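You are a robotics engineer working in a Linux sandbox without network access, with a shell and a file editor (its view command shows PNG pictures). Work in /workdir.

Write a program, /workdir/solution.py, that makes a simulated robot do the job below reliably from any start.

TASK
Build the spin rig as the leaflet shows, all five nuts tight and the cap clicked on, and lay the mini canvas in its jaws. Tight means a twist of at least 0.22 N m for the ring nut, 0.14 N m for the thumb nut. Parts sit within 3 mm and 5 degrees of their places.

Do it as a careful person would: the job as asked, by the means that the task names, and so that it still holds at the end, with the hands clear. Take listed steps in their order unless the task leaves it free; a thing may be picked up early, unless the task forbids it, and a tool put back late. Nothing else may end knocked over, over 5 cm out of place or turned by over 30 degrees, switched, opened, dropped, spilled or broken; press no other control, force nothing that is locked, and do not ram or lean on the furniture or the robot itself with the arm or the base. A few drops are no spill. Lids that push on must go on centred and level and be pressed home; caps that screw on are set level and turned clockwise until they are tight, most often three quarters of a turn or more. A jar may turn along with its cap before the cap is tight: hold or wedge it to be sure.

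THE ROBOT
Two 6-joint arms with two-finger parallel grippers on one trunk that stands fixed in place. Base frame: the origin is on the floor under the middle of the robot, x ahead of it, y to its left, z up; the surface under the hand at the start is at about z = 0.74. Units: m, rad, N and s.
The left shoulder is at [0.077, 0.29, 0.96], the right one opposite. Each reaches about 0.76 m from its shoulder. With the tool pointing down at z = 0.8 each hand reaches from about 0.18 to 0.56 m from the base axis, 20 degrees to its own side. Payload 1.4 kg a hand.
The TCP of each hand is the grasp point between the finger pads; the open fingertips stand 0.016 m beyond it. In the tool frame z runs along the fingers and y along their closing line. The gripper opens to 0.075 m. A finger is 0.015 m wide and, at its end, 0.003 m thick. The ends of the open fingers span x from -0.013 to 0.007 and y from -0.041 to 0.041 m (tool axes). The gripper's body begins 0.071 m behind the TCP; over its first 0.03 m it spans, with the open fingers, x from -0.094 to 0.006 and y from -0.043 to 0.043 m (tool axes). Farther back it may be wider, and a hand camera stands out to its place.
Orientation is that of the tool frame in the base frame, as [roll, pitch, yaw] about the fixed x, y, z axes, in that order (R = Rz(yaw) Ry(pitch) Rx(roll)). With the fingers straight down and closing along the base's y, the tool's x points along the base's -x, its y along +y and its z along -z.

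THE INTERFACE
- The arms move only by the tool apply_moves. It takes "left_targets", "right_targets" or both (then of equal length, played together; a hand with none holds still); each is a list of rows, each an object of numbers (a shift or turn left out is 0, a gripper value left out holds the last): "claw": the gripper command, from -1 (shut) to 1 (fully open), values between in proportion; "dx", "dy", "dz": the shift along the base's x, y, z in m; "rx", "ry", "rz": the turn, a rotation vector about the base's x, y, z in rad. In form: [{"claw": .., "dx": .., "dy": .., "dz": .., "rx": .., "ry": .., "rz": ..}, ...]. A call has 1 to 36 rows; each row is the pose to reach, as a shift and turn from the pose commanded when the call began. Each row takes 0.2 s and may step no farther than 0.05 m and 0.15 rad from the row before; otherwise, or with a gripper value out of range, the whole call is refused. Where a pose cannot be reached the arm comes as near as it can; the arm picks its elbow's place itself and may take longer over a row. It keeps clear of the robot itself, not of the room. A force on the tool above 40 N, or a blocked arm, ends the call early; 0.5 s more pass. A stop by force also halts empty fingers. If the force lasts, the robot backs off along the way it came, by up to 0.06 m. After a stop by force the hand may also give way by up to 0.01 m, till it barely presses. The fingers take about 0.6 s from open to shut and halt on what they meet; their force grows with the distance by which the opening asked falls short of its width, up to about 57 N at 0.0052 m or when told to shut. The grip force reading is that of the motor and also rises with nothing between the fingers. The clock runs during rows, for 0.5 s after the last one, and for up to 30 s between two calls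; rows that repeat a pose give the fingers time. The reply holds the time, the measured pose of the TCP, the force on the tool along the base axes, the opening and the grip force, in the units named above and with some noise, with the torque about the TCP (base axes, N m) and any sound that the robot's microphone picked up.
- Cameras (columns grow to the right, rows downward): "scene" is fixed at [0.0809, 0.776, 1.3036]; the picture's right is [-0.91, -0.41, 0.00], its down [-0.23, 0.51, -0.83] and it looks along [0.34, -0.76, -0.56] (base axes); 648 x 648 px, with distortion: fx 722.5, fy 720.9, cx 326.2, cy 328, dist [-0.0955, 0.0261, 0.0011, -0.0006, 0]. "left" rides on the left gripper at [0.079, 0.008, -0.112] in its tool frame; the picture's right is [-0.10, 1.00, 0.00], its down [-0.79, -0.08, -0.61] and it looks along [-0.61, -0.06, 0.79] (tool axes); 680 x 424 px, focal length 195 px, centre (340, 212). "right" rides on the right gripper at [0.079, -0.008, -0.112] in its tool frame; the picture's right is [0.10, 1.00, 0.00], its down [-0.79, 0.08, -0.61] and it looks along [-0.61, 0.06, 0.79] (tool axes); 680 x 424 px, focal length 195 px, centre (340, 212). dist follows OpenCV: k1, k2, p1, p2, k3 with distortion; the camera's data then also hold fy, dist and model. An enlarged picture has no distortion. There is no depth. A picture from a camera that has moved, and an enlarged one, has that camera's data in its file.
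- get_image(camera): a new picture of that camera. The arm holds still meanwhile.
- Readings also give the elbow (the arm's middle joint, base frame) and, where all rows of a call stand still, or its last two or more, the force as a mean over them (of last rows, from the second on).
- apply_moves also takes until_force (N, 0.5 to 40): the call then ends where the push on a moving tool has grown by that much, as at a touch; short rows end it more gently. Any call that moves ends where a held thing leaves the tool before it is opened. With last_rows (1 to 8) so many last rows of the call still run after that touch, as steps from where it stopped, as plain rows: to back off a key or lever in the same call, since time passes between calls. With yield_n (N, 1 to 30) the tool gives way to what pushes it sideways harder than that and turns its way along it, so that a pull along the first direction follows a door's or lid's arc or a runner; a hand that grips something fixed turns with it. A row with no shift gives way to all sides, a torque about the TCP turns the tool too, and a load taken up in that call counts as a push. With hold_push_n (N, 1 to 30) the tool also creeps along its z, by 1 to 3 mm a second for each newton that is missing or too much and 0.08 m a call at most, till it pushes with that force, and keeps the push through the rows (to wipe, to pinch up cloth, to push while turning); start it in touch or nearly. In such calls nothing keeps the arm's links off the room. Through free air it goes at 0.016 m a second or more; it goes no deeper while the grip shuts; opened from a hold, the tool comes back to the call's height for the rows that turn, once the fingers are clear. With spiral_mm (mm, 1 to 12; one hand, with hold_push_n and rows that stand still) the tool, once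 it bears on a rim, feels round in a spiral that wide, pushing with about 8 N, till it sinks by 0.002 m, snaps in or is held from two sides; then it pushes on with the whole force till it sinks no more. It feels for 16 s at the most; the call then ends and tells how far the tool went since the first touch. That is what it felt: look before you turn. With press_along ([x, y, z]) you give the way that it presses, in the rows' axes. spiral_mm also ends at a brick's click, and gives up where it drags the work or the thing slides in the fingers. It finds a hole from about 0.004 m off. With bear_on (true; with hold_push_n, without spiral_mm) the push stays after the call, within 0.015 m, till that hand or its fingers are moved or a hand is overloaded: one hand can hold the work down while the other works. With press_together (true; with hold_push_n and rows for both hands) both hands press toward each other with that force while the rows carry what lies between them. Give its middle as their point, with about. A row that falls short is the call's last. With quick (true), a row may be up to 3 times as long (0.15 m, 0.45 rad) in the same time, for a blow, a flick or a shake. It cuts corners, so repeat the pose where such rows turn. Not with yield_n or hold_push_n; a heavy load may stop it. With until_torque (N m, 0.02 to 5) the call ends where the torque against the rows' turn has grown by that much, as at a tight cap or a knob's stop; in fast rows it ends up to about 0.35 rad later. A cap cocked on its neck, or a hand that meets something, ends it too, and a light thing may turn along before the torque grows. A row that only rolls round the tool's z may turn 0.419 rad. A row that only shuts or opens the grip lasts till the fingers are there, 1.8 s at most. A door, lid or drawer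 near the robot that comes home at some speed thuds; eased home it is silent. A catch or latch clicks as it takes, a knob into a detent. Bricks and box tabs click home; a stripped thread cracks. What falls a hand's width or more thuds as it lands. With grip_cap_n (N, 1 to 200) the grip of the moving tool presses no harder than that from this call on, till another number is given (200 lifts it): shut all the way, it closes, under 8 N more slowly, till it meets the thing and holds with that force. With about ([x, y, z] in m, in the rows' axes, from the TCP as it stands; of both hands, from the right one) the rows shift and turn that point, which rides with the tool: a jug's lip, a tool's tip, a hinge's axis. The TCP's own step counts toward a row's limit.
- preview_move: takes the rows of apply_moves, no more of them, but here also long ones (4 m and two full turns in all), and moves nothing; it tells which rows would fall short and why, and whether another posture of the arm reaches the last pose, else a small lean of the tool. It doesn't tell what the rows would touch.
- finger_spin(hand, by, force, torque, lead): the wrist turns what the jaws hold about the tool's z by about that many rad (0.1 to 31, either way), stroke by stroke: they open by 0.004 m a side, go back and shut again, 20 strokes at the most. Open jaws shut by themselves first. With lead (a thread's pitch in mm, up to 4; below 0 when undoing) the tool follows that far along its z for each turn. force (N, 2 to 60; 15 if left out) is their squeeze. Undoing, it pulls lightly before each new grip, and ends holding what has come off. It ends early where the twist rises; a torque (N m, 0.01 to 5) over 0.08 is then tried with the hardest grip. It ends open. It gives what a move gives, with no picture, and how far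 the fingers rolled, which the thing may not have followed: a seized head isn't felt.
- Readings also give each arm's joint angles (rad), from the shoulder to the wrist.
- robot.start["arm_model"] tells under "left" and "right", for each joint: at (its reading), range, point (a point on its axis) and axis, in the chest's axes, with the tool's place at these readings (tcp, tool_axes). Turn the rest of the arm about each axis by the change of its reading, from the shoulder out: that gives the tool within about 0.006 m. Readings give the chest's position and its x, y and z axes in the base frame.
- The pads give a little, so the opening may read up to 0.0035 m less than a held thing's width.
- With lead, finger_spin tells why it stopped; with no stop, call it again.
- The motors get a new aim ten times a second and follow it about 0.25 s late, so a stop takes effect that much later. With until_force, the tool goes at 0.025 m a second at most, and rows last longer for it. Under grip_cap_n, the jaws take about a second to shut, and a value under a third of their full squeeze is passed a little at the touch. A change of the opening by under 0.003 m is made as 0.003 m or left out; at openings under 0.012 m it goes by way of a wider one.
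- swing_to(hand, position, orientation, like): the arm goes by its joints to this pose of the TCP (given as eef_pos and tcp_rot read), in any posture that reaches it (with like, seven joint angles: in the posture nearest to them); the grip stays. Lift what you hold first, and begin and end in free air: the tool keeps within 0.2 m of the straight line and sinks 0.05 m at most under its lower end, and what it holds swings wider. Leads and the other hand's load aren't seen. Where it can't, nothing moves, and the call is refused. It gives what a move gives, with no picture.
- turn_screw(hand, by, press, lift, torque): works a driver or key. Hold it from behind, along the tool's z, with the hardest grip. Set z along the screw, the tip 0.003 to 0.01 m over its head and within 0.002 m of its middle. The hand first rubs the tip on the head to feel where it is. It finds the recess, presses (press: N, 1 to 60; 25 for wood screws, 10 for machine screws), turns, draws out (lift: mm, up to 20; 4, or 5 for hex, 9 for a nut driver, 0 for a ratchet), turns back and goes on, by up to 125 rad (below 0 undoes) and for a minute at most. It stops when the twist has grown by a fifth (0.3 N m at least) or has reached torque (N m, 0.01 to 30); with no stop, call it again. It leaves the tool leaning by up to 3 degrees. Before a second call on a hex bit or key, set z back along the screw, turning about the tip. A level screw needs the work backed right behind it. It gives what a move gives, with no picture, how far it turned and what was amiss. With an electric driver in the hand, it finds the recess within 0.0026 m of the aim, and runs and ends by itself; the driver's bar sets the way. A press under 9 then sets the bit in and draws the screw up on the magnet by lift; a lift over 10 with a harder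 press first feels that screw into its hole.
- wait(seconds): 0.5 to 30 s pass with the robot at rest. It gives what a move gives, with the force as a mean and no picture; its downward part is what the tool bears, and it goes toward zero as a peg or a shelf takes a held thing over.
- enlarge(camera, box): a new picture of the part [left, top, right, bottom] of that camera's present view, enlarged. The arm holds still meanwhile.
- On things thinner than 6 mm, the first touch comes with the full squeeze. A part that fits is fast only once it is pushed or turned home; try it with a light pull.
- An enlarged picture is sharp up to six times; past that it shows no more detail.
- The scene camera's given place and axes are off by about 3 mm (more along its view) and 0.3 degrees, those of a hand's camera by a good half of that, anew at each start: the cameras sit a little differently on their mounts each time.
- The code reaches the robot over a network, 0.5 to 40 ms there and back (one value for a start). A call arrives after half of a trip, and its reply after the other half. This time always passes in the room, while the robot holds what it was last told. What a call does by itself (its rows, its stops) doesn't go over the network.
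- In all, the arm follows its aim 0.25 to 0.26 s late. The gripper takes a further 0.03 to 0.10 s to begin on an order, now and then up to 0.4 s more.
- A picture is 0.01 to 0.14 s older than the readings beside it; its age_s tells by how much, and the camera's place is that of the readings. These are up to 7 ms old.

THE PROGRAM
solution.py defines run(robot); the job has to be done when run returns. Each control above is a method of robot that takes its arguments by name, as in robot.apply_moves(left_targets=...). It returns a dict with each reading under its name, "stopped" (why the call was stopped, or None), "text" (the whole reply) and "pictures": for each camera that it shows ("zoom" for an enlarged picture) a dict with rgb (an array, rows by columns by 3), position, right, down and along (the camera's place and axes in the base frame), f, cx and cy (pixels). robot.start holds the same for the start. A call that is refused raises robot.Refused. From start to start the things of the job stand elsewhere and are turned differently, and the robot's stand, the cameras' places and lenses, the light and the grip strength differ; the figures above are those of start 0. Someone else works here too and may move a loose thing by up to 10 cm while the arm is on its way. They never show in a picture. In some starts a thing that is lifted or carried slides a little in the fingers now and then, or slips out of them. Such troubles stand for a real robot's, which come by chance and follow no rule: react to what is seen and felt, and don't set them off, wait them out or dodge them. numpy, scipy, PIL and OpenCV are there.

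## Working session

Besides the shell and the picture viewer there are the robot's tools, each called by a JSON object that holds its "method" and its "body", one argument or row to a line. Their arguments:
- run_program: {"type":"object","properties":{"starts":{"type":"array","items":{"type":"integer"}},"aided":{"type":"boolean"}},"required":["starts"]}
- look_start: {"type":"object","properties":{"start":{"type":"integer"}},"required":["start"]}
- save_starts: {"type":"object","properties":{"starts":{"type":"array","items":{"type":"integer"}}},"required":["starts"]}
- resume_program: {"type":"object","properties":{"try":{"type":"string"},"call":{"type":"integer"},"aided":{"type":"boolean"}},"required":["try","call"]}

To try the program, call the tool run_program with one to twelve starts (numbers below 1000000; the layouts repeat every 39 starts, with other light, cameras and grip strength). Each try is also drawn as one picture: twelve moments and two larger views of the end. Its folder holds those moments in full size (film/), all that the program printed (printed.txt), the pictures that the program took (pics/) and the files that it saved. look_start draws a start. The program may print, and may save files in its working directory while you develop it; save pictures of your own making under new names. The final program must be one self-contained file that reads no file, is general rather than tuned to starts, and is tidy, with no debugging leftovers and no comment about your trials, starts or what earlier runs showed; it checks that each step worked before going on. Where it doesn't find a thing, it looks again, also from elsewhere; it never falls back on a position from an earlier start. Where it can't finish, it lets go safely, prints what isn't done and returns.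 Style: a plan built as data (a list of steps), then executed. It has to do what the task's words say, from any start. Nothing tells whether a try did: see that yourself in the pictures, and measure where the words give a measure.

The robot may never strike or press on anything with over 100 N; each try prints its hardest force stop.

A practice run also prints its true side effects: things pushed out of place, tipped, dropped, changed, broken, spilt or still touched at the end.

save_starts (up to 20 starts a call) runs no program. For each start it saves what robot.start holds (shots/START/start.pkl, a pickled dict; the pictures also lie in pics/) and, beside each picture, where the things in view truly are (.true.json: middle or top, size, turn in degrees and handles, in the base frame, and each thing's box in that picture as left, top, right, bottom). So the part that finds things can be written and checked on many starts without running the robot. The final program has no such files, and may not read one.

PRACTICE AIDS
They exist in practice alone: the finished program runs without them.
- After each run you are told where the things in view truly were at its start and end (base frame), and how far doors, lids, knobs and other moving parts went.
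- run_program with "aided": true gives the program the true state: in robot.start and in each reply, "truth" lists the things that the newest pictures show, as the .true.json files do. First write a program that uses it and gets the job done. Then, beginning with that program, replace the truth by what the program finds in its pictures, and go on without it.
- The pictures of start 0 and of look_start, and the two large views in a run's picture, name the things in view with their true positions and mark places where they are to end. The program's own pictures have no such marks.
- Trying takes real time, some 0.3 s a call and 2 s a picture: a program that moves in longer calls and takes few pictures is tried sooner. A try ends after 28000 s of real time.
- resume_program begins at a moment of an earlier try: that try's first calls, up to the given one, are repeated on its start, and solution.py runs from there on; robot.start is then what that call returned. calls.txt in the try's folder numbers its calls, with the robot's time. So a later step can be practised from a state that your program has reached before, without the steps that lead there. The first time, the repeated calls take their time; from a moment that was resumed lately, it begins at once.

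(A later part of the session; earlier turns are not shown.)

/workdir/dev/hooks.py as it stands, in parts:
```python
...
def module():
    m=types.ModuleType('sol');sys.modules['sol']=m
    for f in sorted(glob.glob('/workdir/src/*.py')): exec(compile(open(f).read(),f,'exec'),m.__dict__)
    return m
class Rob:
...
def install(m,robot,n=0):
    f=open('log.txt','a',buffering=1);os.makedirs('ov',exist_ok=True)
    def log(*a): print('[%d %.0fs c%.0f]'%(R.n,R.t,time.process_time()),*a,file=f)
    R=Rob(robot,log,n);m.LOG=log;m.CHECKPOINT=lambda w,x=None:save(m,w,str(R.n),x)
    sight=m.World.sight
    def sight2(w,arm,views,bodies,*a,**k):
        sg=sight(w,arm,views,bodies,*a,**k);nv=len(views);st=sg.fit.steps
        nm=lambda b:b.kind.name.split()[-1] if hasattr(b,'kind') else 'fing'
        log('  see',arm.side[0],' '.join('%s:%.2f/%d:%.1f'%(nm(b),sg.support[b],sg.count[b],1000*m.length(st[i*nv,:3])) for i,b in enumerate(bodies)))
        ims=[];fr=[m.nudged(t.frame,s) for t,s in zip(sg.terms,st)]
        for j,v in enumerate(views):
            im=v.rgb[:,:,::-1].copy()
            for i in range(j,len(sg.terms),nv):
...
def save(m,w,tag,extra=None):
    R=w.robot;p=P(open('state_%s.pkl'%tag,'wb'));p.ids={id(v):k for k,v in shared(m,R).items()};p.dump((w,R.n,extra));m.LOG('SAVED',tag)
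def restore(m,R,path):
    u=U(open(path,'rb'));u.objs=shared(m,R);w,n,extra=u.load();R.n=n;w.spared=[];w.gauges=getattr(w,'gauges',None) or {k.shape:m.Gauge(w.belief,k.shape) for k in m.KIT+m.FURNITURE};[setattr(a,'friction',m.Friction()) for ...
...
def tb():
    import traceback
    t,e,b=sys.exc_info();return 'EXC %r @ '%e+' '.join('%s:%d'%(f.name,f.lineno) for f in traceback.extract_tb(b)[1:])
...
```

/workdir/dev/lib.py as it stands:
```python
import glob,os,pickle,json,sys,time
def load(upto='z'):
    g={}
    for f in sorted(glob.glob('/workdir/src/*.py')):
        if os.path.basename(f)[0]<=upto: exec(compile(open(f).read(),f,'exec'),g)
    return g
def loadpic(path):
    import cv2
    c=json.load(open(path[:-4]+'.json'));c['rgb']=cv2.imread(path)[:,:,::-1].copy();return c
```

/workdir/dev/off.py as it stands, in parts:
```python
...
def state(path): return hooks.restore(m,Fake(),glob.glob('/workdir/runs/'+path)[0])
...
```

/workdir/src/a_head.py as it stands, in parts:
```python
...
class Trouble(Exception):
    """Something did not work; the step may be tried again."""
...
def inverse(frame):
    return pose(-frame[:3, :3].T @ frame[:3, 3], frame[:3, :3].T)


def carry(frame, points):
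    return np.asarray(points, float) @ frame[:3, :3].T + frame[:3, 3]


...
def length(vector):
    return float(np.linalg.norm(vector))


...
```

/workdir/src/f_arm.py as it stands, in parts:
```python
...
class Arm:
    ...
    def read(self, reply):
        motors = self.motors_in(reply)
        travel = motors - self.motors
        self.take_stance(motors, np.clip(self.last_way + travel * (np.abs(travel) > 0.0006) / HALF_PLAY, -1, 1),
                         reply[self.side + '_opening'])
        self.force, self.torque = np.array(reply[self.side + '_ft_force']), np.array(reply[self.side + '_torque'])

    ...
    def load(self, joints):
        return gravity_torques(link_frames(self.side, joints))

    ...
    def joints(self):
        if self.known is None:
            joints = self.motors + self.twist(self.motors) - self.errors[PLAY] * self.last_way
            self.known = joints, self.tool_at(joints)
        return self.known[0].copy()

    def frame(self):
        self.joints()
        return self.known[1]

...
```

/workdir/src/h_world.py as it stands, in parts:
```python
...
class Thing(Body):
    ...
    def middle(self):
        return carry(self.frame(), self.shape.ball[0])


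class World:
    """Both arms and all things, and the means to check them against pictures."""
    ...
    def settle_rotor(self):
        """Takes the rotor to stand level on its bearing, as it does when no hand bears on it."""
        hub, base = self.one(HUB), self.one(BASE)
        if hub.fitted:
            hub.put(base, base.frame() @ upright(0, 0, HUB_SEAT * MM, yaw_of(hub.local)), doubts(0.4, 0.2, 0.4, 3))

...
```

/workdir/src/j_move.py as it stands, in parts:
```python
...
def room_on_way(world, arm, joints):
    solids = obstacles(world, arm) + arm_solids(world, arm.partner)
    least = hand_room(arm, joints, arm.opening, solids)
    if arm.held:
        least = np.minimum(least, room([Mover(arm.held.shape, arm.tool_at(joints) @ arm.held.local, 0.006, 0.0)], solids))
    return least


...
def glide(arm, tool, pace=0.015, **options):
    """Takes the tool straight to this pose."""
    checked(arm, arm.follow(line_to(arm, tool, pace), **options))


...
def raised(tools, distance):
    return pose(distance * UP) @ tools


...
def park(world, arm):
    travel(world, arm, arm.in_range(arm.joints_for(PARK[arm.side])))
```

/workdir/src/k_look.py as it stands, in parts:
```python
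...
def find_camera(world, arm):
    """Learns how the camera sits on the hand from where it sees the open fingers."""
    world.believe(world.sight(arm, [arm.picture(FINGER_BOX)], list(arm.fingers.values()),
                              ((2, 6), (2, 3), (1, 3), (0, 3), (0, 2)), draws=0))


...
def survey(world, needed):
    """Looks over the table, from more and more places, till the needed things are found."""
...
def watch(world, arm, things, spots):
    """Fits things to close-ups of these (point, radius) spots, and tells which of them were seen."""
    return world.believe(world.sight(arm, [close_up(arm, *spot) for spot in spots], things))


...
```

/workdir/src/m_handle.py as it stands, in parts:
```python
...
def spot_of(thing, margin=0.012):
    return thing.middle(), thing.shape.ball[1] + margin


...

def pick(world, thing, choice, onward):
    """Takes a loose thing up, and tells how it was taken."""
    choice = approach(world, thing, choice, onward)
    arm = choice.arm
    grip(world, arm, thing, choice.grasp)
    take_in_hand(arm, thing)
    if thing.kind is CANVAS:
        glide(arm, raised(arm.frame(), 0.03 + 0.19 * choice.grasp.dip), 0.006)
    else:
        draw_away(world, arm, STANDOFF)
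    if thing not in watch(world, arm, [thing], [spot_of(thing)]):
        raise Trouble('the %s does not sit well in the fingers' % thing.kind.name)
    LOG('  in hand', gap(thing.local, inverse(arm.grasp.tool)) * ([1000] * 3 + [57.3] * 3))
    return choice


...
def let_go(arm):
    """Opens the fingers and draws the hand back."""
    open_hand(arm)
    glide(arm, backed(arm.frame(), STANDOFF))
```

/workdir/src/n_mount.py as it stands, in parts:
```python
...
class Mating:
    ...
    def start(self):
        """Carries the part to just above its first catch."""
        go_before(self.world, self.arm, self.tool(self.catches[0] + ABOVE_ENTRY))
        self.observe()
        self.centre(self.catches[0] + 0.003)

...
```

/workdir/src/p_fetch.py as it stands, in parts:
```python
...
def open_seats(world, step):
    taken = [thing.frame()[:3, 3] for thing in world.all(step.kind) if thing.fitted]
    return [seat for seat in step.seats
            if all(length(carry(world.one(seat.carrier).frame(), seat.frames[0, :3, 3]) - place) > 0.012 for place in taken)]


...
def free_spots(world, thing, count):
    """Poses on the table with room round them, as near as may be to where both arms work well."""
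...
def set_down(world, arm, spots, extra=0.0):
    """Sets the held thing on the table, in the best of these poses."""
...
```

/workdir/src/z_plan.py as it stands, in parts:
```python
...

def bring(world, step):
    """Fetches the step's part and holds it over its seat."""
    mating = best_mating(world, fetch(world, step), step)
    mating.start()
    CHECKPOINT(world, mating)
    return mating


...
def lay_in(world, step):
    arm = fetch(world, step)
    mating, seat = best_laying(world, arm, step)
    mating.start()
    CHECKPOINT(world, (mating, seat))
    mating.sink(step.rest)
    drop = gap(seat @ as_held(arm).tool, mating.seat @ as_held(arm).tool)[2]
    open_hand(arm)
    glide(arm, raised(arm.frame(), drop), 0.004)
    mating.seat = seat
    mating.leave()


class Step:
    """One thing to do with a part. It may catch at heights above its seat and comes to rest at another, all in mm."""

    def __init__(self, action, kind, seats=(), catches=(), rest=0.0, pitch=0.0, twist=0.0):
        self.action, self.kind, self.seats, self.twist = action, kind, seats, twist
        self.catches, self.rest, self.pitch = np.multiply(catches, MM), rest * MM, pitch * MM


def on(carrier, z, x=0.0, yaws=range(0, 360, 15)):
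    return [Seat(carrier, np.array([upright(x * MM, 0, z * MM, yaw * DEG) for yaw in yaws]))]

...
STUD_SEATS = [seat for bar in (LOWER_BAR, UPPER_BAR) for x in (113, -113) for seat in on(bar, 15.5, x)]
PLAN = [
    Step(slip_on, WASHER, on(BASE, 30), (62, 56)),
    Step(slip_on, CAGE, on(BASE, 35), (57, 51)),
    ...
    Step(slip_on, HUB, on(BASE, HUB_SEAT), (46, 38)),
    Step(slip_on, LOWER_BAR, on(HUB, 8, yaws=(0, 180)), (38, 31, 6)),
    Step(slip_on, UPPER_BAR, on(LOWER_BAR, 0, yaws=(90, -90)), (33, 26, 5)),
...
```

```bash
cd /workdir; cat >> src/z_plan.py <<'EOF'


# ---------------------------------------------------------------- carrying out the plan

ATTEMPTS = 6


def free_hands(world, keep):
    """Takes both hands off the rig. What they hold is put down, unless it may be kept and sits well."""
    for arm in sorted(world.arms, key=lambda arm: bool(arm.held)):
        if arm.held:
            glide(arm, raised(arm.frame(), lift_for(world, arm.held)), 0.006)
            if not (keep and arm.held in watch(world, arm, [arm.held], [spot_of(arm.held)])):
                set_down(world, arm, free_spots(world, arm.held, 8))
        elif arm.grasp or arm.claw == -1 or room_on_way(world, arm, arm.joints()[None])[0] < 0.012:
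            let_go(arm)
    world.settle_rotor()


def accomplish(world, step):
    """Tries a step till it has worked. Tells whether it has."""
    for attempt in range(ATTEMPTS):
        try:
            if attempt:
                free_hands(world, keep=attempt % 2 or step.kind is CANVAS)
            step.action(world, step)
            return True
        except (Trouble, world.robot.Refused) as trouble:
            print('%s: %s' % (step, trouble))
            LOG('TROUBLE', TRACE())
            CHECKPOINT(world, STEP(step))
    return False


def execute(world, steps):
    """Goes through the steps as far as they work, clears the hands and tells what is left."""
    left = list(itertools.dropwhile(lambda step: accomplish(world, step), steps))
    accomplish(world, STAND_BACK)
    print('Not done: ' + '; '.join(map(str, left)) if left else 'The spin rig is built and the canvas lies in its jaws.')


def run(robot):
    execute(World(robot), PLAN)
EOF
python - <<'EOF'
import re
p='/workdir/src/z_plan.py';s=open(p).read()
s=s.replace('''def bring(world, step):''','''def take_stock(world, step):
    """Finds the base and the parts."""
    if not world.one(BASE).known:
        for arm in world.arms:
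            find_camera(world, arm)
    survey(world, [thing for thing in world.things if thing.kind in KIT])
    if not world.one(BASE).known:
        raise Trouble('the base was not found')
    world.one(BASE).fitted = True


def bring(world, step):''')
s=s.replace('''    CHECKPOINT(world, mating)\n''','').replace('''    CHECKPOINT(world, (mating, seat))\n''','')
s=s.replace('''class Step:''','''def stand_back(world, step):
    free_hands(world, keep=False)
    for arm in world.arms:
        park(world, arm)


class Step:''')
s=s.replace('''np.multiply(catches, MM), rest * MM, pitch * MM
''','''np.multiply(catches, MM), rest * MM, pitch * MM

    def __str__(self):
        return self.action.__name__.replace('_', ' ') + (' (%s)' % self.kind.name if self.kind else '')
''')
s=s.replace("def __init__(self, action, kind, seats","def __init__(self, action, kind=None, seats")
s=s.replace('''PLAN = [
''','''STAND_BACK = Step(stand_back)
PLAN = [
    Step(take_stock),
''')
s=s.replace('''    Step(slip_on, LOWER_BAR,''','''    *[Step(make_room, kind) for kind in (RING_NUT, CAP, JAW, THUMB_NUT)],
    Step(slip_on, LOWER_BAR,''')
s=s.replace("            CHECKPOINT(world, STEP(step))\n","            CHECKPOINT(world)\n")
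open(p,'w').write(s)
p='/workdir/src/m_handle.py';s=open(p).read()
s=s.replace('''def pick(world, thing, choice, onward):''','''def lift_for(world, thing):
    """How far a thing has to go straight up to come off the rig's pegs."""
    out, up = np.split(carry(inverse(world.one(BASE).frame()), thing.frame()[:3, 3]), [2])
    return max((0.104 if length(out) < 0.14 else 0.0) - up[0], 0.01)


def pick(world, thing, choice, onward):''')
open(p,'w').write(s)
p='/workdir/dev/hooks.py';s=open(p).read()
s=s.replace("m.CHECKPOINT=lambda w,x=None:save(m,w,str(R.n),x)\n","""m.CHECKPOINT=lambda w,x=None:save(m,w,str(R.n),R.index if x is None else x);m.TRACE=tb;R.index=0
    os.system('cp -r /workdir/src .')
    acc=m.accomplish
    def acc2(w,step):
        log('STEP',R.index,step);m.CHECKPOINT(w);ok=acc(w,step);R.index+=1
        if not ok: log('FAILED',step)
        return ok
    m.accomplish=acc2
""")
s=s.replace(";m.LOG('SAVED',tag)","")
open(p,'w').write(s)
EOF
cat > dev/full.sh <<'EOF'
#!/bin/bash
# usage: full.sh [last plan index]  -> dev solution that runs the plan from the start
cat > /workdir/solution.py <<EOT
import sys; sys.path.insert(0,'/workdir/dev')
import hooks
m=hooks.module()
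def run(robot):
    R=hooks.install(m,robot);w=m.World(R)
    try: m.execute(w,m.PLAN[:${1}])
    except Exception: m.LOG('CRASH',hooks.tb());m.CHECKPOINT(w)
    m.LOG('END')
EOT
EOF
cat > dev/res.sh <<'EOF'
#!/bin/bash
# usage: res.sh RUNDIR CALL [last index] [prelude] -> dev solution that goes on with the plan from a checkpoint
d=$(ls -d /workdir/runs/$1*|head -1)
cat > /workdir/solution.py <<EOT
import sys; sys.path.insert(0,'/workdir/dev')
import hooks
m=hooks.module()
def run(robot):
    R=hooks.install(m,robot);w,R.index=hooks.restore(m,R,'$d/state_$2.pkl')
    try:
        ${4:-pass}
        m.execute(w,m.PLAN[R.index:${3}])
    except Exception: m.LOG('CRASH',hooks.tb());m.CHECKPOINT(w)
    m.LOG('END')
EOT
EOF
chmod +x dev/*.sh; dev/full.sh; python -c "
import sys;sys.path.insert(0,'dev');import hooks;m=hooks.module();print([str(s) for s in m.PLAN])"
```

```text
['take stock', 'slip on (bearing washer)', 'slip on (ball cage)', 'slip on (bearing washer)', 'slip on (bush)', 'slip on (splash sleeve)', 'slip on (hub)', 'make room (ring nut)', 'make room (cap)', 'make room (jaw)', 'make room (thumb nut)', 'slip on (lower bar)', 'slip on (upper bar)', 'slip on (wide washer)', 'slip on (ring nut)', 'tighten (ring nut)', 'click on (cap)', 'slip on (jaw)', 'slip on (jaw)', 'slip on (jaw)', 'slip on (jaw)', 'slip on (thumb nut)', 'tighten (thumb nut)', 'slip on (thumb nut)', 'tighten (thumb nut)', 'slip on (thumb nut)', 'tighten (thumb nut)', 'slip on (thumb nut)', 'tighten (thumb nut)', 'lay in (canvas)']
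```

{"method": "run_program", "body": {
  "starts": [1,2,3,4,5,6,7,8],
  "aided": true
}}

```text
start 1: the program ran to its end; ended at 269 s after 124 calls; force stops 0; side effects: none; picture: runs/055_start1/film.png
truly, at the start (base frame, m): round rig base middle [0.328, 0.177, 0.786], turned 98.0 degrees; bearing washer middle [0.278, -0.048, 0.754], turned 111.0 degrees; bearing washer middle [0.316, -0.143, 0.754], turned 112.0 degrees; ball cage middle [0.297, -0.097, 0.755], turned 105.0 degrees; splash sleeve middle [0.538, -0.116, 0.757], turned -134.0 degrees; bronze bush middle [0.573, -0.175, 0.759], turned 167.0 degrees; rig hub middle [0.399, -0.119, 0.76], turned 37.0 degrees; lower cross bar middle [0.277, 0.338, 0.753], turned -152.0 degrees; upper cross bar middle [0.243, 0.446, 0.753], turned 15.0 degrees; wide clamp washer middle [0.327, -0.198, 0.754], turned 105.0 degrees; canvas jaw middle [0.533, 0.097, 0.76], turned 116.0 degrees; canvas jaw middle [0.343, 0.028, 0.76], turned 32.0 degrees; canvas jaw middle [0.526, 0.008, 0.76], turned -160.0 degrees; canvas jaw middle [0.433, 0.026, 0.76], turned 149.0 degrees; mini canvas middle [0.496, 0.558, 0.795], turned -75.0 degrees; ring nut middle [0.483, 0.211, 0.746], turned -67.0 degrees
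truly, at the end (base frame, m): round rig base middle [0.328, 0.177, 0.786], turned 98.0 degrees; bearing washer middle [0.328, 0.177, 0.772], turned 111.0 degrees; bearing washer middle [0.316, -0.143, 0.754], turned 112.0 degrees; ball cage middle [0.328, 0.177, 0.778], turned 88.0 degrees; splash sleeve middle [0.538, -0.116, 0.757], turned -134.0 degrees; bronze bush middle [0.573, -0.175, 0.759], turned 167.0 degrees; rig hub middle [0.399, -0.119, 0.76], turned 37.0 degrees; lower cross bar middle [0.277, 0.338, 0.753], turned -152.0 degrees; upper cross bar middle [0.243, 0.446, 0.753], turned 15.0 degrees; wide clamp washer middle [0.327, -0.198, 0.754], turned 105.0 degrees; canvas jaw middle [0.533, 0.097, 0.76], turned 116.0 degrees; canvas jaw middle [0.343, 0.028, 0.76], turned 32.0 degrees; canvas jaw middle [0.526, 0.008, 0.76], turned -160.0 degrees; canvas jaw middle [0.433, 0.026, 0.76], turned 149.0 degrees; mini canvas middle [0.496, 0.558, 0.795], turned -75.0 degrees; ring nut middle [0.483, 0.211, 0.746], turned -67.0 degrees

start 2: the program ran to its end; ended at 283 s after 125 calls; force stops 0; side effects: none; picture: runs/055_start2/film.png
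truly, at the start (base frame, m): round rig base middle [0.438, 0.122, 0.786], turned 3.0 degrees; bearing washer middle [0.362, -0.128, 0.754], turned 105.0 degrees; bearing washer middle [0.389, -0.231, 0.754], turned 105.0 degrees; ball cage middle [0.381, -0.176, 0.755], turned 114.0 degrees; splash sleeve middle [0.415, -0.064, 0.757], turned 102.0 degrees; bronze bush middle [0.491, -0.064, 0.759], turned 63.0 degrees; rig hub middle [0.489, -0.23, 0.76], turned 169.0 degrees; lower cross bar middle [0.379, 0.291, 0.753], turned 16.0 degrees; upper cross bar middle [0.316, 0.347, 0.753], turned 13.0 degrees; wide clamp washer middle [0.403, -0.282, 0.754], turned 105.0 degrees; canvas jaw middle [0.606, -0.084, 0.76], turned -168.0 degrees; canvas jaw middle [0.325, -0.032, 0.76], turned -43.0 degrees; canvas jaw middle [0.653, -0.158, 0.76], turned 101.0 degrees; canvas jaw middle [0.498, -0.017, 0.76], turned 18.0 degrees; mini canvas middle [0.584, 0.458, 0.795], turned -53.0 degrees; ring nut middle [0.662, -0.242, 0.746], turned 58.0 degrees
truly, at the end (base frame, m): round rig base middle [0.438, 0.122, 0.786], turned 3.0 degrees; bearing washer middle [0.437, 0.123, 0.772], turned 135.0 degrees; bearing washer middle [0.389, -0.231, 0.754], turned 105.0 degrees; ball cage middle [0.438, 0.122, 0.778], turned 114.0 degrees; splash sleeve middle [0.415, -0.064, 0.757], turned 102.0 degrees; bronze bush middle [0.491, -0.064, 0.759], turned 63.0 degrees; rig hub middle [0.489, -0.23, 0.76], turned 169.0 degrees; lower cross bar middle [0.379, 0.291, 0.753], turned 16.0 degrees; upper cross bar middle [0.316, 0.347, 0.753], turned 13.0 degrees; wide clamp washer middle [0.403, -0.282, 0.754], turned 105.0 degrees; canvas jaw middle [0.606, -0.084, 0.76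], turned -168.0 degrees; canvas jaw middle [0.325, -0.032, 0.76], turned -43.0 degrees; canvas jaw middle [0.653, -0.158, 0.76], turned 101.0 degrees; canvas jaw middle [0.498, -0.017, 0.76], turned 18.0 degrees; mini canvas middle [0.584, 0.458, 0.795], turned -53.0 degrees; ring nut middle [0.662, -0.242, 0.746], turned 58.0 degrees

start 3: the program ran to its end; ended at 304 s after 139 calls; force stops 0; side effects: none; picture: runs/055_start3/film.png
truly, at the start (base frame, m): round rig base middle [0.354, 0.129, 0.786], turned 96.0 degrees; bearing washer middle [0.271, -0.085, 0.754], turned 102.0 degrees; bearing washer middle [0.293, -0.188, 0.754], turned 102.0 degrees; ball cage middle [0.269, -0.133, 0.754], turned 106.0 degrees; splash sleeve middle [0.514, 0.035, 0.757], turned 30.0 degrees; bronze bush middle [0.451, -0.044, 0.759], turned 99.0 degrees; rig hub middle [0.511, -0.216, 0.76], turned 16.0 degrees; lower cross bar middle [0.29, 0.318, 0.753], turned 11.0 degrees; upper cross bar middle [0.271, 0.378, 0.753], turned 12.0 degrees; wide clamp washer middle [0.304, -0.24, 0.754], turned 102.0 degrees; canvas jaw middle [0.529, -0.034, 0.76], turned 34.0 degrees; canvas jaw middle [0.373, -0.074, 0.76], turned -14.0 degrees; canvas jaw middle [0.489, 0.168, 0.76], turned 157.0 degrees; canvas jaw middle [0.527, -0.101, 0.76], turned 12.0 degrees; mini canvas middle [0.387, 0.502, 0.795], turned -63.0 degrees; ring nut middle [0.417, -0.223, 0.746], turned -129.0 degrees
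truly, at the end (base frame, m): round rig base middle [0.354, 0.129, 0.786], turned 96.0 degrees; bearing washer middle [0.354, 0.129, 0.772], turned -166.0 degrees; bearing washer middle [0.293, -0.188, 0.754], turned 102.0 degrees; ball cage middle [0.354, 0.129, 0.778], turned 160.0 degrees; splash sleeve middle [0.514, 0.035, 0.757], turned 30.0 degrees; bronze bush middle [0.451, -0.044, 0.759], turned 99.0 degrees; rig hub middle [0.511, -0.216, 0.76], turned 16.0 degrees; lower cross bar middle [0.29, 0.318, 0.753], turned 11.0 degrees; upper cross bar middle [0.271, 0.378, 0.753], turned 12.0 degrees; wide clamp washer middle [0.304, -0.24, 0.754], turned 102.0 degrees; canvas jaw middle [0.529, -0.034, 0.76], turned 34.0 degrees; canvas jaw middle [0.373, -0.074, 0.76], turned -14.0 degrees; canvas jaw middle [0.489, 0.168, 0.76], turned 157.0 degrees; canvas jaw middle [0.527, -0.101, 0.76], turned 12.0 degrees; mini canvas middle [0.387, 0.502, 0.795], turned -63.0 degrees; ring nut middle [0.417, -0.223, 0.746], turned -129.0 degrees
slip on (ball cage): the ball cage was not where it had been

start 4: the program ran to its end; ended at 207 s after 108 calls; force stops 0; side effects: none; picture: runs/055_start4/film.png
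truly, at the start (base frame, m): round rig base middle [0.411, -0.052, 0.786], turned 15.0 degrees; bearing washer middle [0.383, -0.279, 0.754], turned 105.0 degrees; bearing washer middle [0.399, -0.378, 0.754], turned 103.0 degrees; ball cage middle [0.387, -0.331, 0.755], turned 100.0 degrees; splash sleeve middle [0.581, 0.027, 0.757], turned 53.0 degrees; bronze bush middle [0.651, -0.416, 0.759], turned -170.0 degrees; rig hub middle [0.544, -0.416, 0.76], turned -95.0 degrees; lower cross bar middle [0.371, 0.262, 0.753], turned -173.0 degrees; upper cross bar middle [0.363, 0.158, 0.753], turned 11.0 degrees; wide clamp washer middle [0.409, -0.432, 0.754], turned 103.0 degrees; canvas jaw middle [0.487, -0.236, 0.76], turned 91.0 degrees; canvas jaw middle [0.493, -0.322, 0.76], turned 146.0 degrees; canvas jaw middle [0.497, -0.148, 0.76], turned 19.0 degrees; canvas jaw middle [0.557, -0.242, 0.76], turned -34.0 degrees; mini canvas middle [0.615, 0.288, 0.795], turned -69.0 degrees; ring nut middle [0.619, -0.137, 0.746], turned 101.0 degrees
truly, at the end (base frame, m): round rig base middle [0.411, -0.052, 0.786], turned 15.0 degrees; bearing washer middle [0.383, -0.279, 0.754], turned 105.0 degrees; bearing washer middle [0.411, -0.052, 0.772], turned 117.0 degrees; ball cage middle [0.411, -0.052, 0.778], turned 164.0 degrees; splash sleeve middle [0.581, 0.027, 0.757], turned 53.0 degrees; bronze bush middle [0.651, -0.416, 0.759], turned -170.0 degrees; rig hub middle [0.544, -0.416, 0.76], turned -95.0 degrees; lower cross bar middle [0.371, 0.262, 0.753], turned -173.0 degrees; upper cross bar middle [0.363, 0.158, 0.753], turned 11.0 degrees; wide clamp washer middle [0.409, -0.432, 0.754], turned 103.0 degrees; canvas jaw middle [0.487,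 -0.236, 0.76], turned 91.0 degrees; canvas jaw middle [0.493, -0.322, 0.76], turned 146.0 degrees; canvas jaw middle [0.497, -0.148, 0.76], turned 19.0 degrees; canvas jaw middle [0.557, -0.242, 0.76], turned -34.0 degrees; mini canvas middle [0.615, 0.288, 0.795], turned -69.0 degrees; ring nut middle [0.619, -0.137, 0.746], turned 101.0 degrees

start 5: the program ran to its end; ended at 170 s after 94 calls; force stops 0; side effects: none; picture: runs/055_start5/film.png
truly, at the start (base frame, m): round rig base middle [0.451, -0.124, 0.786], turned -106.0 degrees; bearing washer middle [0.227, -0.21, 0.754], turned 80.0 degrees; bearing washer middle [0.204, -0.312, 0.754], turned 68.0 degrees; ball cage middle [0.218, -0.262, 0.755], turned 80.0 degrees; splash sleeve middle [0.299, -0.246, 0.757], turned -115.0 degrees; bronze bush middle [0.545, -0.424, 0.759], turned 49.0 degrees; rig hub middle [0.333, -0.34, 0.76], turned -95.0 degrees; lower cross bar middle [0.438, 0.151, 0.753], turned -8.0 degrees; upper cross bar middle [0.415, 0.243, 0.753], turned -11.0 degrees; wide clamp washer middle [0.199, -0.366, 0.754], turned 80.0 degrees; canvas jaw middle [0.384, -0.241, 0.76], turned 16.0 degrees; canvas jaw middle [0.433, -0.351, 0.76], turned 2.0 degrees; canvas jaw middle [0.47, -0.439, 0.76], turned -10.0 degrees; canvas jaw middle [0.341, -0.433, 0.76], turned 77.0 degrees; mini canvas middle [0.624, 0.224, 0.795], turned -84.0 degrees; ring nut middle [0.297, -0.003, 0.746], turned 112.0 degrees
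truly, at the end (base frame, m): round rig base middle [0.451, -0.124, 0.786], turned -106.0 degrees; bearing washer middle [0.451, -0.124, 0.772], turned 6.0 degrees; bearing washer middle [0.204, -0.312, 0.754], turned 68.0 degrees; ball cage middle [0.451, -0.124, 0.778], turned 49.0 degrees; splash sleeve middle [0.299, -0.246, 0.757], turned -115.0 degrees; rig hub middle [0.333, -0.34, 0.76], turned -95.0 degrees; lower cross bar middle [0.438, 0.151, 0.753], turned -8.0 degrees; upper cross bar middle [0.415, 0.243, 0.753], turned -11.0 degrees; wide clamp washer middle [0.199, -0.366, 0.754], turned 80.0 degrees; canvas jaw middle [0.384, -0.241, 0.76], turned 16.0 degrees; canvas jaw middle [0.433, -0.351, 0.76], turned 2.0 degrees; canvas jaw middle [0.47, -0.439, 0.76], turned -10.0 degrees; canvas jaw middle [0.341, -0.433, 0.76], turned 77.0 degrees; mini canvas middle [0.624, 0.224, 0.795], turned -84.0 degrees; ring nut middle [0.297, -0.003, 0.746], turned 112.0 degrees; spindle cap middle [0.536, 0.027, 0.745], turned -153.0 degrees

start 6: the program ran to its end; ended at 185 s after 104 calls; force stops 0; side effects: none; picture: runs/055_start6/film.png
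truly, at the start (base frame, m): round rig base middle [0.288, 0.151, 0.786], turned -165.0 degrees; bearing washer middle [0.236, -0.055, 0.753], turned 108.0 degrees; bearing washer middle [0.253, -0.164, 0.754], turned 99.0 degrees; ball cage middle [0.239, -0.109, 0.754], turned 101.0 degrees; splash sleeve middle [0.347, 0.014, 0.757], turned -102.0 degrees; bronze bush middle [0.407, 0.143, 0.759], turned -108.0 degrees; rig hub middle [0.35, -0.094, 0.76], turned 118.0 degrees; lower cross bar middle [0.246, 0.341, 0.753], turned 9.0 degrees; upper cross bar middle [0.281, 0.402, 0.753], turned -170.0 degrees; wide clamp washer middle [0.275, -0.217, 0.754], turned 101.0 degrees; canvas jaw middle [0.478, 0.255, 0.76], turned 138.0 degrees; canvas jaw middle [0.525, -0.063, 0.76], turned 9.0 degrees; canvas jaw middle [0.438, -0.012, 0.76], turned 69.0 degrees; canvas jaw middle [0.555, -0.189, 0.76], turned 20.0 degrees; mini canvas middle [0.479, 0.518, 0.795], turned -42.0 degrees; ring nut middle [0.438, -0.085, 0.746], turned -54.0 degrees
truly, at the end (base frame, m): round rig base middle [0.288, 0.151, 0.786], turned -165.0 degrees; bearing washer middle [0.236, -0.055, 0.753], turned 108.0 degrees; bearing washer middle [0.288, 0.151, 0.772], turned 90.0 degrees; ball cage middle [0.288, 0.152, 0.778], turned 160.0 degrees; splash sleeve middle [0.347, 0.014, 0.757], turned -102.0 degrees; bronze bush middle [0.407, 0.143, 0.759], turned -108.0 degrees; rig hub middle [0.35, -0.094, 0.76], turned 118.0 degrees; lower cross bar middle [0.246, 0.341, 0.753], turned 9.0 degrees; upper cross bar middle [0.281, 0.402, 0.753], turned -170.0 degrees; wide clamp washer middle [0.275, -0.217, 0.754], turned 101.0 degrees; canvas jaw middle [0.478, 0.255,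 0.76], turned 138.0 degrees; canvas jaw middle [0.525, -0.063, 0.76], turned 9.0 degrees; canvas jaw middle [0.438, -0.012, 0.76], turned 69.0 degrees; canvas jaw middle [0.555, -0.189, 0.76], turned 20.0 degrees; mini canvas middle [0.479, 0.518, 0.795], turned -42.0 degrees; ring nut middle [0.438, -0.085, 0.746], turned -54.0 degrees

start 7: the program ran to its end; ended at 274 s after 120 calls; force stops 0; side effects: none; picture: runs/055_start7/film.png
truly, at the start (base frame, m): round rig base middle [0.34, 0.021, 0.786], turned -167.0 degrees; bearing washer middle [0.215, -0.188, 0.754], turned 82.0 degrees; bearing washer middle [0.211, -0.291, 0.754], turned 87.0 degrees; ball cage middle [0.201, -0.241, 0.755], turned 85.0 degrees; splash sleeve middle [0.288, -0.185, 0.757], turned -175.0 degrees; bronze bush middle [0.412, -0.204, 0.759], turned 62.0 degrees; rig hub middle [0.56, -0.318, 0.76], turned 179.0 degrees; lower cross bar middle [0.336, 0.196, 0.753], turned -3.0 degrees; upper cross bar middle [0.371, 0.284, 0.753], turned 6.0 degrees; wide clamp washer middle [0.208, -0.344, 0.754], turned 87.0 degrees; canvas jaw middle [0.353, -0.269, 0.76], turned 63.0 degrees; canvas jaw middle [0.324, -0.366, 0.76], turned -111.0 degrees; canvas jaw middle [0.491, -0.053, 0.76], turned 25.0 degrees; canvas jaw middle [0.436, -0.331, 0.76], turned -158.0 degrees; mini canvas middle [0.604, 0.288, 0.795], turned -130.0 degrees; ring nut middle [0.356, -0.15, 0.746], turned 160.0 degrees
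truly, at the end (base frame, m): round rig base middle [0.34, 0.021, 0.786], turned -167.0 degrees; bearing washer middle [0.215, -0.188, 0.754], turned 82.0 degrees; ball cage middle [0.34, 0.021, 0.778], turned -171.0 degrees; splash sleeve middle [0.288, -0.185, 0.757], turned -175.0 degrees; bronze bush middle [0.412, -0.204, 0.759], turned 62.0 degrees; rig hub middle [0.56, -0.318, 0.76], turned 179.0 degrees; lower cross bar middle [0.336, 0.196, 0.753], turned -3.0 degrees; upper cross bar middle [0.371, 0.284, 0.753], turned 6.0 degrees; wide clamp washer middle [0.208, -0.344, 0.754], turned 87.0 degrees; canvas jaw middle [0.353, -0.269, 0.76], turned 63.0 degrees; canvas jaw middle [0.324, -0.366, 0.76], turned -111.0 degrees; canvas jaw middle [0.491, -0.053, 0.76], turned 25.0 degrees; canvas jaw middle [0.436, -0.331, 0.76], turned -158.0 degrees; mini canvas middle [0.604, 0.288, 0.795], turned -130.0 degrees; ring nut middle [0.356, -0.15, 0.746], turned 160.0 degrees; spindle cap middle [0.229, -0.108, 0.745], turned 29.0 degrees

start 8: the program ran to its end; ended at 279 s after 170 calls; force stops 0; side effects: none; picture: runs/055_start8/film.png
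truly, at the start (base frame, m): round rig base middle [0.413, 0.106, 0.786], turned 95.0 degrees; bearing washer middle [0.309, -0.11, 0.754], turned 109.0 degrees; bearing washer middle [0.329, -0.209, 0.754], turned 100.0 degrees; ball cage middle [0.319, -0.159, 0.755], turned 96.0 degrees; splash sleeve middle [0.504, -0.241, 0.757], turned -124.0 degrees; bronze bush middle [0.428, -0.193, 0.759], turned -14.0 degrees; rig hub middle [0.538, -0.049, 0.76], turned 113.0 degrees; lower cross bar middle [0.331, 0.297, 0.753], turned 12.0 degrees; upper cross bar middle [0.402, 0.365, 0.753], turned 9.0 degrees; wide clamp washer middle [0.337, -0.264, 0.754], turned 98.0 degrees; canvas jaw middle [0.296, 0.045, 0.76], turned -100.0 degrees; canvas jaw middle [0.531, -0.135, 0.76], turned 63.0 degrees; canvas jaw middle [0.617, -0.203, 0.76], turned -123.0 degrees; canvas jaw middle [0.448, -0.084, 0.76], turned -32.0 degrees; mini canvas middle [0.607, 0.452, 0.795], turned -101.0 degrees; ring nut middle [0.546, 0.179, 0.746], turned -53.0 degrees
truly, at the end (base frame, m): round rig base middle [0.411, 0.104, 0.786], turned 95.0 degrees; bearing washer middle [0.309, -0.11, 0.754], turned 109.0 degrees; bearing washer middle [0.377, -0.041, 0.742], turned -170.0 degrees; ball cage middle [0.319, -0.159, 0.755], turned 96.0 degrees; splash sleeve middle [0.504, -0.241, 0.757], turned -124.0 degrees; bronze bush middle [0.428, -0.193, 0.759], turned -14.0 degrees; rig hub middle [0.538, -0.049, 0.76], turned 113.0 degrees; lower cross bar middle [0.331, 0.297, 0.753], turned 12.0 degrees; upper cross bar middle [0.402, 0.365, 0.753], turned 9.0 degrees; wide clamp washer middle [0.337, -0.264, 0.754], turned 98.0 degrees; canvas jaw middle [0.296, 0.045,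 0.76], turned -100.0 degrees; canvas jaw middle [0.531, -0.135, 0.76], turned 63.0 degrees; canvas jaw middle [0.617, -0.203, 0.76], turned -123.0 degrees; canvas jaw middle [0.448, -0.084, 0.76], turned -32.0 degrees; mini canvas middle [0.607, 0.452, 0.795], turned -101.0 degrees; ring nut middle [0.546, 0.179, 0.746], turned -53.0 degrees
slip on (bearing washer): the bearing washer was not where it had been
slip on (bearing washer): the bearing washer does not go down onto its seat
slip on (bearing washer): there is no place to set the bearing washer down
slip on (bearing washer): no free way for the right arm
slip on (bearing washer): there is no place to set the bearing washer down
slip on (bearing washer): there is no place to set the bearing washer down
stand back: there is no place to set the bearing washer down
stand back: there is no place to set the bearing washer down
stand back: there is no place to set the bearing washer down
stand back: there is no place to set the bearing washer down
stand back: there is no place to set the bearing washer down
stand back: there is no place to set the bearing washer down
Not done: slip on (bearing washer); slip on (ball cage); slip on (bearing washer); slip on (bush); slip on (splash sleeve); slip on (hub); make room (ring nut); make room (cap); make room (jaw); make room (thumb nut); slip on (lower bar); slip on (upper bar); slip on (wide washer); slip on (ring nut); tighten (ring nut); click on (cap)
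```

```bash
cd /workdir; grep -h CRASH runs/055*/log.txt | cut -c1-250; sort -k2 -n out/mem.txt | tail -1; cat > dev/sum.py <<'EOF'
"""one line a start: steps with seconds, troubles"""
import sys,glob,re
for d in sorted(glob.glob('/workdir/runs/%s*'%sys.argv[1]),key=lambda d:int(re.search(r'start(\d+)',d).group(1))):
    try: L=open(d+'/log.txt').read().splitlines()
    except OSError: continue
    out=[];last=None;tr=[]
    for l in L:
        g=re.match(r'\[(\d+) (\d+)s c(\d+)\] (.*)',l)
        if not g: continue
        n,t,c,x=int(g[1]),int(g[2]),int(g[3]),g[4]
        if x.startswith(('STEP','END')):
            if last and t-last[1]>0: out.append('%s:%d'%(last[0],t-last[1]))
            last=(x.split()[1] if x.startswith('STEP') else '',t)
        if x.startswith(('TROUBLE','CRASH')):
            x=re.sub(r"TROUBLE EXC Trouble\('(.*)'\)",r'\1',x);a,_,b=x.partition(' @ ')
            tr.append('    [%d] s%s %s @ %s'%(n,last and last[0],a[:110],' '.join(b.split()[-4:])))
    print(d.split('/')[-1],'%ds %d calls cpu %d'%(t,n,c),' '.join(out) if len(sys.argv)<3 else 'last step %s'%out[-2:],'' if L[-1].endswith('END') else 'RUNNING')
    seen=set()
    for x in tr:
        k=x.split(']')[1]
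        if k not in seen: print(x)
        seen.add(k)
EOF
python dev/sum.py 055
```

```text
[124 268s c52] CRASH EXC ValueError('matmul: Input operand 1 has a mismatch in its core dimension 0, with gufunc signature (n?,k),(k,m?)->(n?,m?) (size 0 is different from 4)') @ execute:128 <lambda>:128 acc2:30 accomplish:117 slip_on:22 bring:16 fet
[125 283s c66] CRASH EXC ValueError('matmul: Input operand 1 has a mismatch in its core dimension 0, with gufunc signature (n?,k),(k,m?)->(n?,m?) (size 0 is different from 4)') @ execute:128 <lambda>:128 acc2:30 accomplish:117 slip_on:22 bring:16 fet
[139 304s c69] CRASH EXC ValueError('matmul: Input operand 1 has a mismatch in its core dimension 0, with gufunc signature (n?,k),(k,m?)->(n?,m?) (size 0 is different from 4)') @ execute:128 <lambda>:128 acc2:30 accomplish:117 slip_on:22 bring:16 fet
[108 207s c50] CRASH EXC ValueError('matmul: Input operand 1 has a mismatch in its core dimension 0, with gufunc signature (n?,k),(k,m?)->(n?,m?) (size 0 is different from 4)') @ execute:128 <lambda>:128 acc2:30 accomplish:117 slip_on:22 bring:16 fet
[94 170s c51] CRASH EXC ValueError('matmul: Input operand 1 has a mismatch in its core dimension 0, with gufunc signature (n?,k),(k,m?)->(n?,m?) (size 0 is different from 4)') @ execute:128 <lambda>:128 acc2:30 accomplish:117 slip_on:22 bring:16 fetc
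[104 185s c47] CRASH EXC ValueError('matmul: Input operand 1 has a mismatch in its core dimension 0, with gufunc signature (n?,k),(k,m?)->(n?,m?) (size 0 is different from 4)') @ execute:128 <lambda>:128 acc2:30 accomplish:117 slip_on:22 bring:16 fet
[120 274s c50] CRASH EXC ValueError('matmul: Input operand 1 has a mismatch in its core dimension 0, with gufunc signature (n?,k),(k,m?)->(n?,m?) (size 0 is different from 4)') @ execute:128 <lambda>:128 acc2:30 accomplish:117 slip_on:22 bring:16 fet
00:55:03 2011 1972 0.70
055_start1 268s 124 calls cpu 52 0:180 1:53 2:35 
    [124] s3 CRASH EXC ValueError('matmul: Input operand 1 has a mismatch in its core dimension 0, with gufunc signature (n @ <lambda>:136 rate_fitting:28 rate_seats:22 raised:143
055_start2 283s 125 calls cpu 66 0:193 1:56 2:34 
    [125] s3 CRASH EXC ValueError('matmul: Input operand 1 has a mismatch in its core dimension 0, with gufunc signature (n @ <lambda>:136 rate_fitting:28 rate_seats:22 raised:143
055_start3 304s 139 calls cpu 69 0:193 1:58 2:53 
    [109] s2 the ball cage was not where it had been @ carry_out:104 pick:135 approach:79 inspect:62
    [139] s3 CRASH EXC ValueError('matmul: Input operand 1 has a mismatch in its core dimension 0, with gufunc signature (n @ <lambda>:136 rate_fitting:28 rate_seats:22 raised:143
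055_start4 207s 108 calls cpu 50 0:118 1:43 2:46 
    [108] s3 CRASH EXC ValueError('matmul: Input operand 1 has a mismatch in its core dimension 0, with gufunc signature (n @ <lambda>:136 rate_fitting:28 rate_seats:22 raised:143
055_start5 170s 94 calls cpu 51 0:56 1:79 2:35 
    [94] s3 CRASH EXC ValueError('matmul: Input operand 1 has a mismatch in its core dimension 0, with gufunc signature (n @ <lambda>:136 rate_fitting:28 rate_seats:22 raised:143
055_start6 185s 104 calls cpu 47 0:40 1:91 2:54 
    [104] s3 CRASH EXC ValueError('matmul: Input operand 1 has a mismatch in its core dimension 0, with gufunc signature (n @ <lambda>:136 rate_fitting:28 rate_seats:22 raised:143
055_start7 274s 120 calls cpu 50 0:182 1:47 2:45 
    [120] s3 CRASH EXC ValueError('matmul: Input operand 1 has a mismatch in its core dimension 0, with gufunc signature (n @ <lambda>:136 rate_fitting:28 rate_seats:22 raised:143
055_start8 279s 170 calls cpu 52 0:56 1:214 2:9 
    [36] s1 the bearing washer was not where it had been @ carry_out:104 pick:135 approach:79 inspect:62
    [139] s1 the bearing washer does not go down onto its seat @ slip_on:23 sink:103 pass_below:93
    [140] s1 there is no place to set the bearing washer down @ free_hands:105 set_down:87
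    [158] s1 no free way for the right arm @ tour:79 park:165 travel:118 route:102
    [162] s2 there is no place to set the bearing washer down @ stand_back:49 free_hands:105 set_down:87
    [164] s2 there is no place to set the bearing washer down @ free_hands:105 set_down:87
```

```bash
cd /workdir; for s in 1 2 3 4 5 6 7 8; do d=runs/055_start$s; echo $s $(stat -c %y $d/state_0.pkl | cut -c12-19) $(stat -c %y $d/log.txt | cut -c12-19) $(ls $d/pics | wc -l); done; cat dev/chk.py dev/off.py dev/lay.py; head -5 runs/055_start1/calls.txt
```

```text
1 00:48:29 00:57:27 108
2 00:48:54 00:58:49 108
3 00:48:29 00:59:33 120
4 00:48:55 00:56:46 94
5 00:48:29 00:55:50 80
6 00:48:55 00:56:53 86
7 00:48:27 00:56:59 104
8 00:48:55 01:00:46 150
import sys,re,glob; sys.path.insert(0,'/workdir/dev')
from lay import things,np
for d in sorted(glob.glob('/workdir/runs/%s_start*'%sys.argv[1])):
    s=int(d.split('start')[1]);TT=things(s);o=[]
    for l in open(d+'/log.txt'):
        if 'census' in l: print(l.strip())
        r=re.search(r'\] (.*) True \[(.*)\]',l)
        if r:
            p=np.array(r[2].split(),float);u=min(TT,key=lambda u:np.linalg.norm(p[:2]/1000-u['centre'][:2]));e=p-np.array(u['centre'])*1000
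            o.append(r[1][-4:]+('(%.0f,%.0f)'%tuple(e[:2]) if np.linalg.norm(e[:2])<25 else '@%.0f,%.0f'%tuple(p[:2])))
    print(s,*o)
"""offline: restore a checkpoint without a robot"""
import sys,glob; sys.path.insert(0,'/workdir/dev')
import hooks,lib
m=hooks.module();globals().update({k:v for k,v in m.__dict__.items() if not k.startswith('__')})
m.LOG=print
class Fake: n=0
def state(path): return hooks.restore(m,Fake(),glob.glob('/workdir/runs/'+path)[0])
def pic(path): return View.of(lib.loadpic(glob.glob('/workdir/runs/'+path)[0]))
import sys; sys.path.insert(0,'/workdir/dev')
from lib import *
globals().update(load('c'))
np.set_printoptions(suppress=True,linewidth=200,precision=5)
def things(s):
    seen={}
    for c in ['scene','left','right']:
        for t in json.load(open(f'/workdir/shots/{s}/pics/000_{c}.true.json'))['things']: seen[(t['name'],tuple(t['centre']))]=t
    return list(seen.values())
if __name__=='__main__':
  L=[]
  for s in range(20):
    st=pickle.load(open(f'shots/{s}/start.pkl','rb'))
    for h in('left','right'):
        m=st['arm_model'][h];P=np.array(m['point']);A=np.array(m['axis']);q=np.array(m['at'])
        er=np.cross(A[1],[0,0,1]);f=lambda p:np.array([(p-P[0])@er,p[2]])
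        u,w=f(P[3])-f(P[1]),f(P[4])-f(P[3]);W=P[6]+A[6]*((P[5]-P[6])@A[6]);R=np.array(m['tool_axes']).T;d=f(W)-f(P[4])
        L.append([f(P[1])[0],length(u),length(w),length(d),np.arctan2(*u)-q[1],np.arctan2(*w)-q[1]-q[3],wrap(np.arctan2(*d)-q[1]-q[3]-q[4]),(W-P[0])@A[1],*(R.T@(m['tcp']-W))])
    o=[]
    for t in things(s):
        d=[np.hypot(t['centre'][0]-.06,t['centre'][1]-y) for y in(.3,-.3)]
        if t['name']=='round rig base': o.insert(0,'base(%.2f,%.2f) %.2f/%.2f'%(*t['centre'][:2],*d))
        elif t['name']=='mini canvas': o.insert(1,'canvas(%.2f,%.2f,%d) %.2f'%(*t['centre'][:2],t['yaw']%90,d[0]))
        elif min(d)>.5 or min(d)<.17: o.append('%s %.2f'%(t['name'].split()[-1],min(d)))
    print(s,*o,sep='; ')
  print(np.mean(L,0),np.std(L,0))
1 0.1 s enlarge
2 0.1 s enlarge
3 0.8 s swing_to
4 5.0 s apply_moves
5 5.0 s get_image
```

```bash
cd /workdir; sed -i 's/ - place) > 0.012 for place in taken/ - place) > 0.009 for place in taken/' src/p_fetch.py; cat > dev/chk.py <<'EOF'
"""survey result against the saved truth"""
import sys,re,glob,json; sys.path.insert(0,'/workdir/dev')
from off import *
def things(s):
    seen={}
    for f in glob.glob(f'/workdir/shots/{s}/pics/000_*.true.json'):
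        for t in json.load(open(f))['things']: seen[(t['name'],tuple(t['centre']))]=t
    return list(seen.values())
def at_step(d,i): return re.search(r'\[(\d+) [^\]]*\] STEP %d '%i,open(d+'/log.txt').read())[1]
def report(w,s):
    TT=things(s);o=[]
    for t in w.things:
        n=t.kind.name.split()[0]
        if not t.known: o.append('NO:'+n);continue
        if t.kind in FURNITURE: continue
        p=t.middle();u=min(TT,key=lambda u:np.linalg.norm(p[:2]-u['centre'][:2]));e=(p-u['centre'])*1000
        if length(e[:2])>25: o.append('%s@%.0f,%.0f'%(n,*p[:2]*1000))
        elif length(e)>5 or t.kind.name.split()[-1] not in u['name']: o.append('%s=%s(%.0f,%.0f,%.0f)'%(n,u['name'],*e))
    return ' '.join(o)
if __name__=='__main__':
  for d in sorted(glob.glob('/workdir/runs/%s_start*'%sys.argv[1])):
    s=int(d.split('start')[1]);w,_=state(d.split('/')[-1]+'/state_%s.pkl'%at_step(d,1));print(s,report(w,s))
EOF
python dev/chk.py 055; python -c "
import json;t=json.load(open('/workdir/shots/1/pics/000_scene.true.json'));print([(x['name'],x['centre']) for x in t['things'] if 'nut' in x['name'] or 'cap' in x['name']], len(t['things']))"
```

```text
1 upper@217,-126 thumb@384,584 thumb@520,460 thumb@184,489 thumb=upper cross bar(-3,2,-8) cap@213,85
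2 canvas=mini canvas(-13,10,-0) base=round rig base(-9,8,-0) lower=lower cross bar(-11,8,0) upper=upper cross bar(-12,7,0) hub=rig hub(-3,8,-0) jaw=canvas jaw(-7,4,-0) jaw=canvas jaw(-7,7,-0) jaw=canvas jaw(-7,9,-0) jaw=canvas jaw(-5,10,-0) splash=splash sleeve(-5,5,0) ring=ring nut(-5,10,-0) wide=wide clamp washer(-3,6,0) ball=ball cage(-6,7,-0) bearing=bearing washer(-5,4,2) bearing=bearing washer(-4,6,1) bush=bronze bush(-6,6,0) thumb@450,273 thumb@388,476 thumb@342,471 NO:thumb cap@472,381
3 canvas=mini canvas(-6,7,-0) base=round rig base(4,7,-0) NO:upper hub=rig hub(12,10,-0) jaw=canvas jaw(2,10,-0) jaw=canvas jaw(9,7,0) jaw=canvas jaw(8,11,-0) jaw=canvas jaw(10,12,-0) splash=splash sleeve(6,11,-0) ring=ring nut(3,6,0) wide=wide clamp washer(13,5,0) ball@297,-132 bearing=bearing washer(12,5,1) bearing=bearing washer(8,6,1) bush=bronze bush(8,9,0) thumb@257,478 thumb@475,256 thumb@191,144 thumb=upper cross bar(-1,4,-8) cap@467,-85
4 canvas=mini canvas(-7,9,-0) lower=lower cross bar(-7,4,0) upper@265,-183 hub=rig hub(4,6,-0) jaw=canvas jaw(2,5,-0) jaw=canvas jaw(3,6,-0) jaw=canvas jaw(2,6,0) jaw=canvas jaw(-0,5,-0) splash=splash sleeve(-3,8,-0) ring=ring nut(0,8,-0) wide=wide clamp washer(5,3,-0) bush=bronze bush(6,7,0) thumb@357,78 thumb@423,120 thumb@543,123 thumb@502,84 cap=upper cross bar(-6,2,-7)
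5 canvas=mini canvas(-7,13,-0) base=round rig base(1,8,-0) lower=lower cross bar(-5,8,0) upper=upper cross bar(-7,7,0) hub=rig hub(6,5,-0) jaw=canvas jaw(8,5,-0) jaw=canvas jaw(4,6,0) jaw=canvas jaw(6,7,-0) jaw=canvas jaw(8,8,-0) wide=wide clamp washer(5,1,2) bush=bronze bush(8,9,-0) thumb@349,-14 thumb@391,375 thumb@282,361 thumb@521,311 cap@534,37
6 canvas=mini canvas(-5,5,0) base=round rig base(-4,3,-0) lower=lower cross bar(-4,3,0) upper=upper cross bar(-5,4,0) jaw=canvas jaw(-4,4,0) bush=bronze bush(-4,4,0) thumb@277,291 thumb@185,256 thumb@378,472 thumb@538,324 cap@399,-210
7 hub=rig hub(-4,-3,-0) jaw=canvas jaw(-5,-2,0) jaw=canvas jaw(-5,-3,-0) jaw=canvas jaw(-5,-2,0) splash=splash sleeve(-5,-2,0) ring=ring nut(-5,-2,0) wide=wide clamp washer(-6,-2,0) ball=ball cage(-6,-1,-2) bearing=bearing washer(-6,-2,-0) bearing=bearing washer(-6,6,-1) bush=bronze bush(-5,-2,0) thumb@289,386 thumb@215,159 thumb@515,15 thumb@227,-109 cap@504,54
8 canvas=mini canvas(-5,-2,0) base=round rig base(-6,-2,-0) lower=lower cross bar(-6,-1,0) upper=upper cross bar(-5,-1,0) hub=rig hub(-6,-4,-0) jaw=canvas jaw(-6,-3,0) jaw=canvas jaw(-7,-2,0) jaw=canvas jaw(-7,-5,-0) jaw=canvas jaw(-8,-5,0) splash=splash sleeve(-7,-4,0) ring=ring nut(-6,-3,0) wide=wide clamp washer(-8,-3,-1) ball=ball cage(-8,-3,0) bearing=bearing washer(-8,-4,-1) bearing@862,-108 bush=bronze bush(-7,-4,0) thumb@469,249 thumb@326,232 thumb@374,474 thumb@263,449 cap@536,75
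[('ring nut', [0.483, 0.211, 0.746])] 16
```

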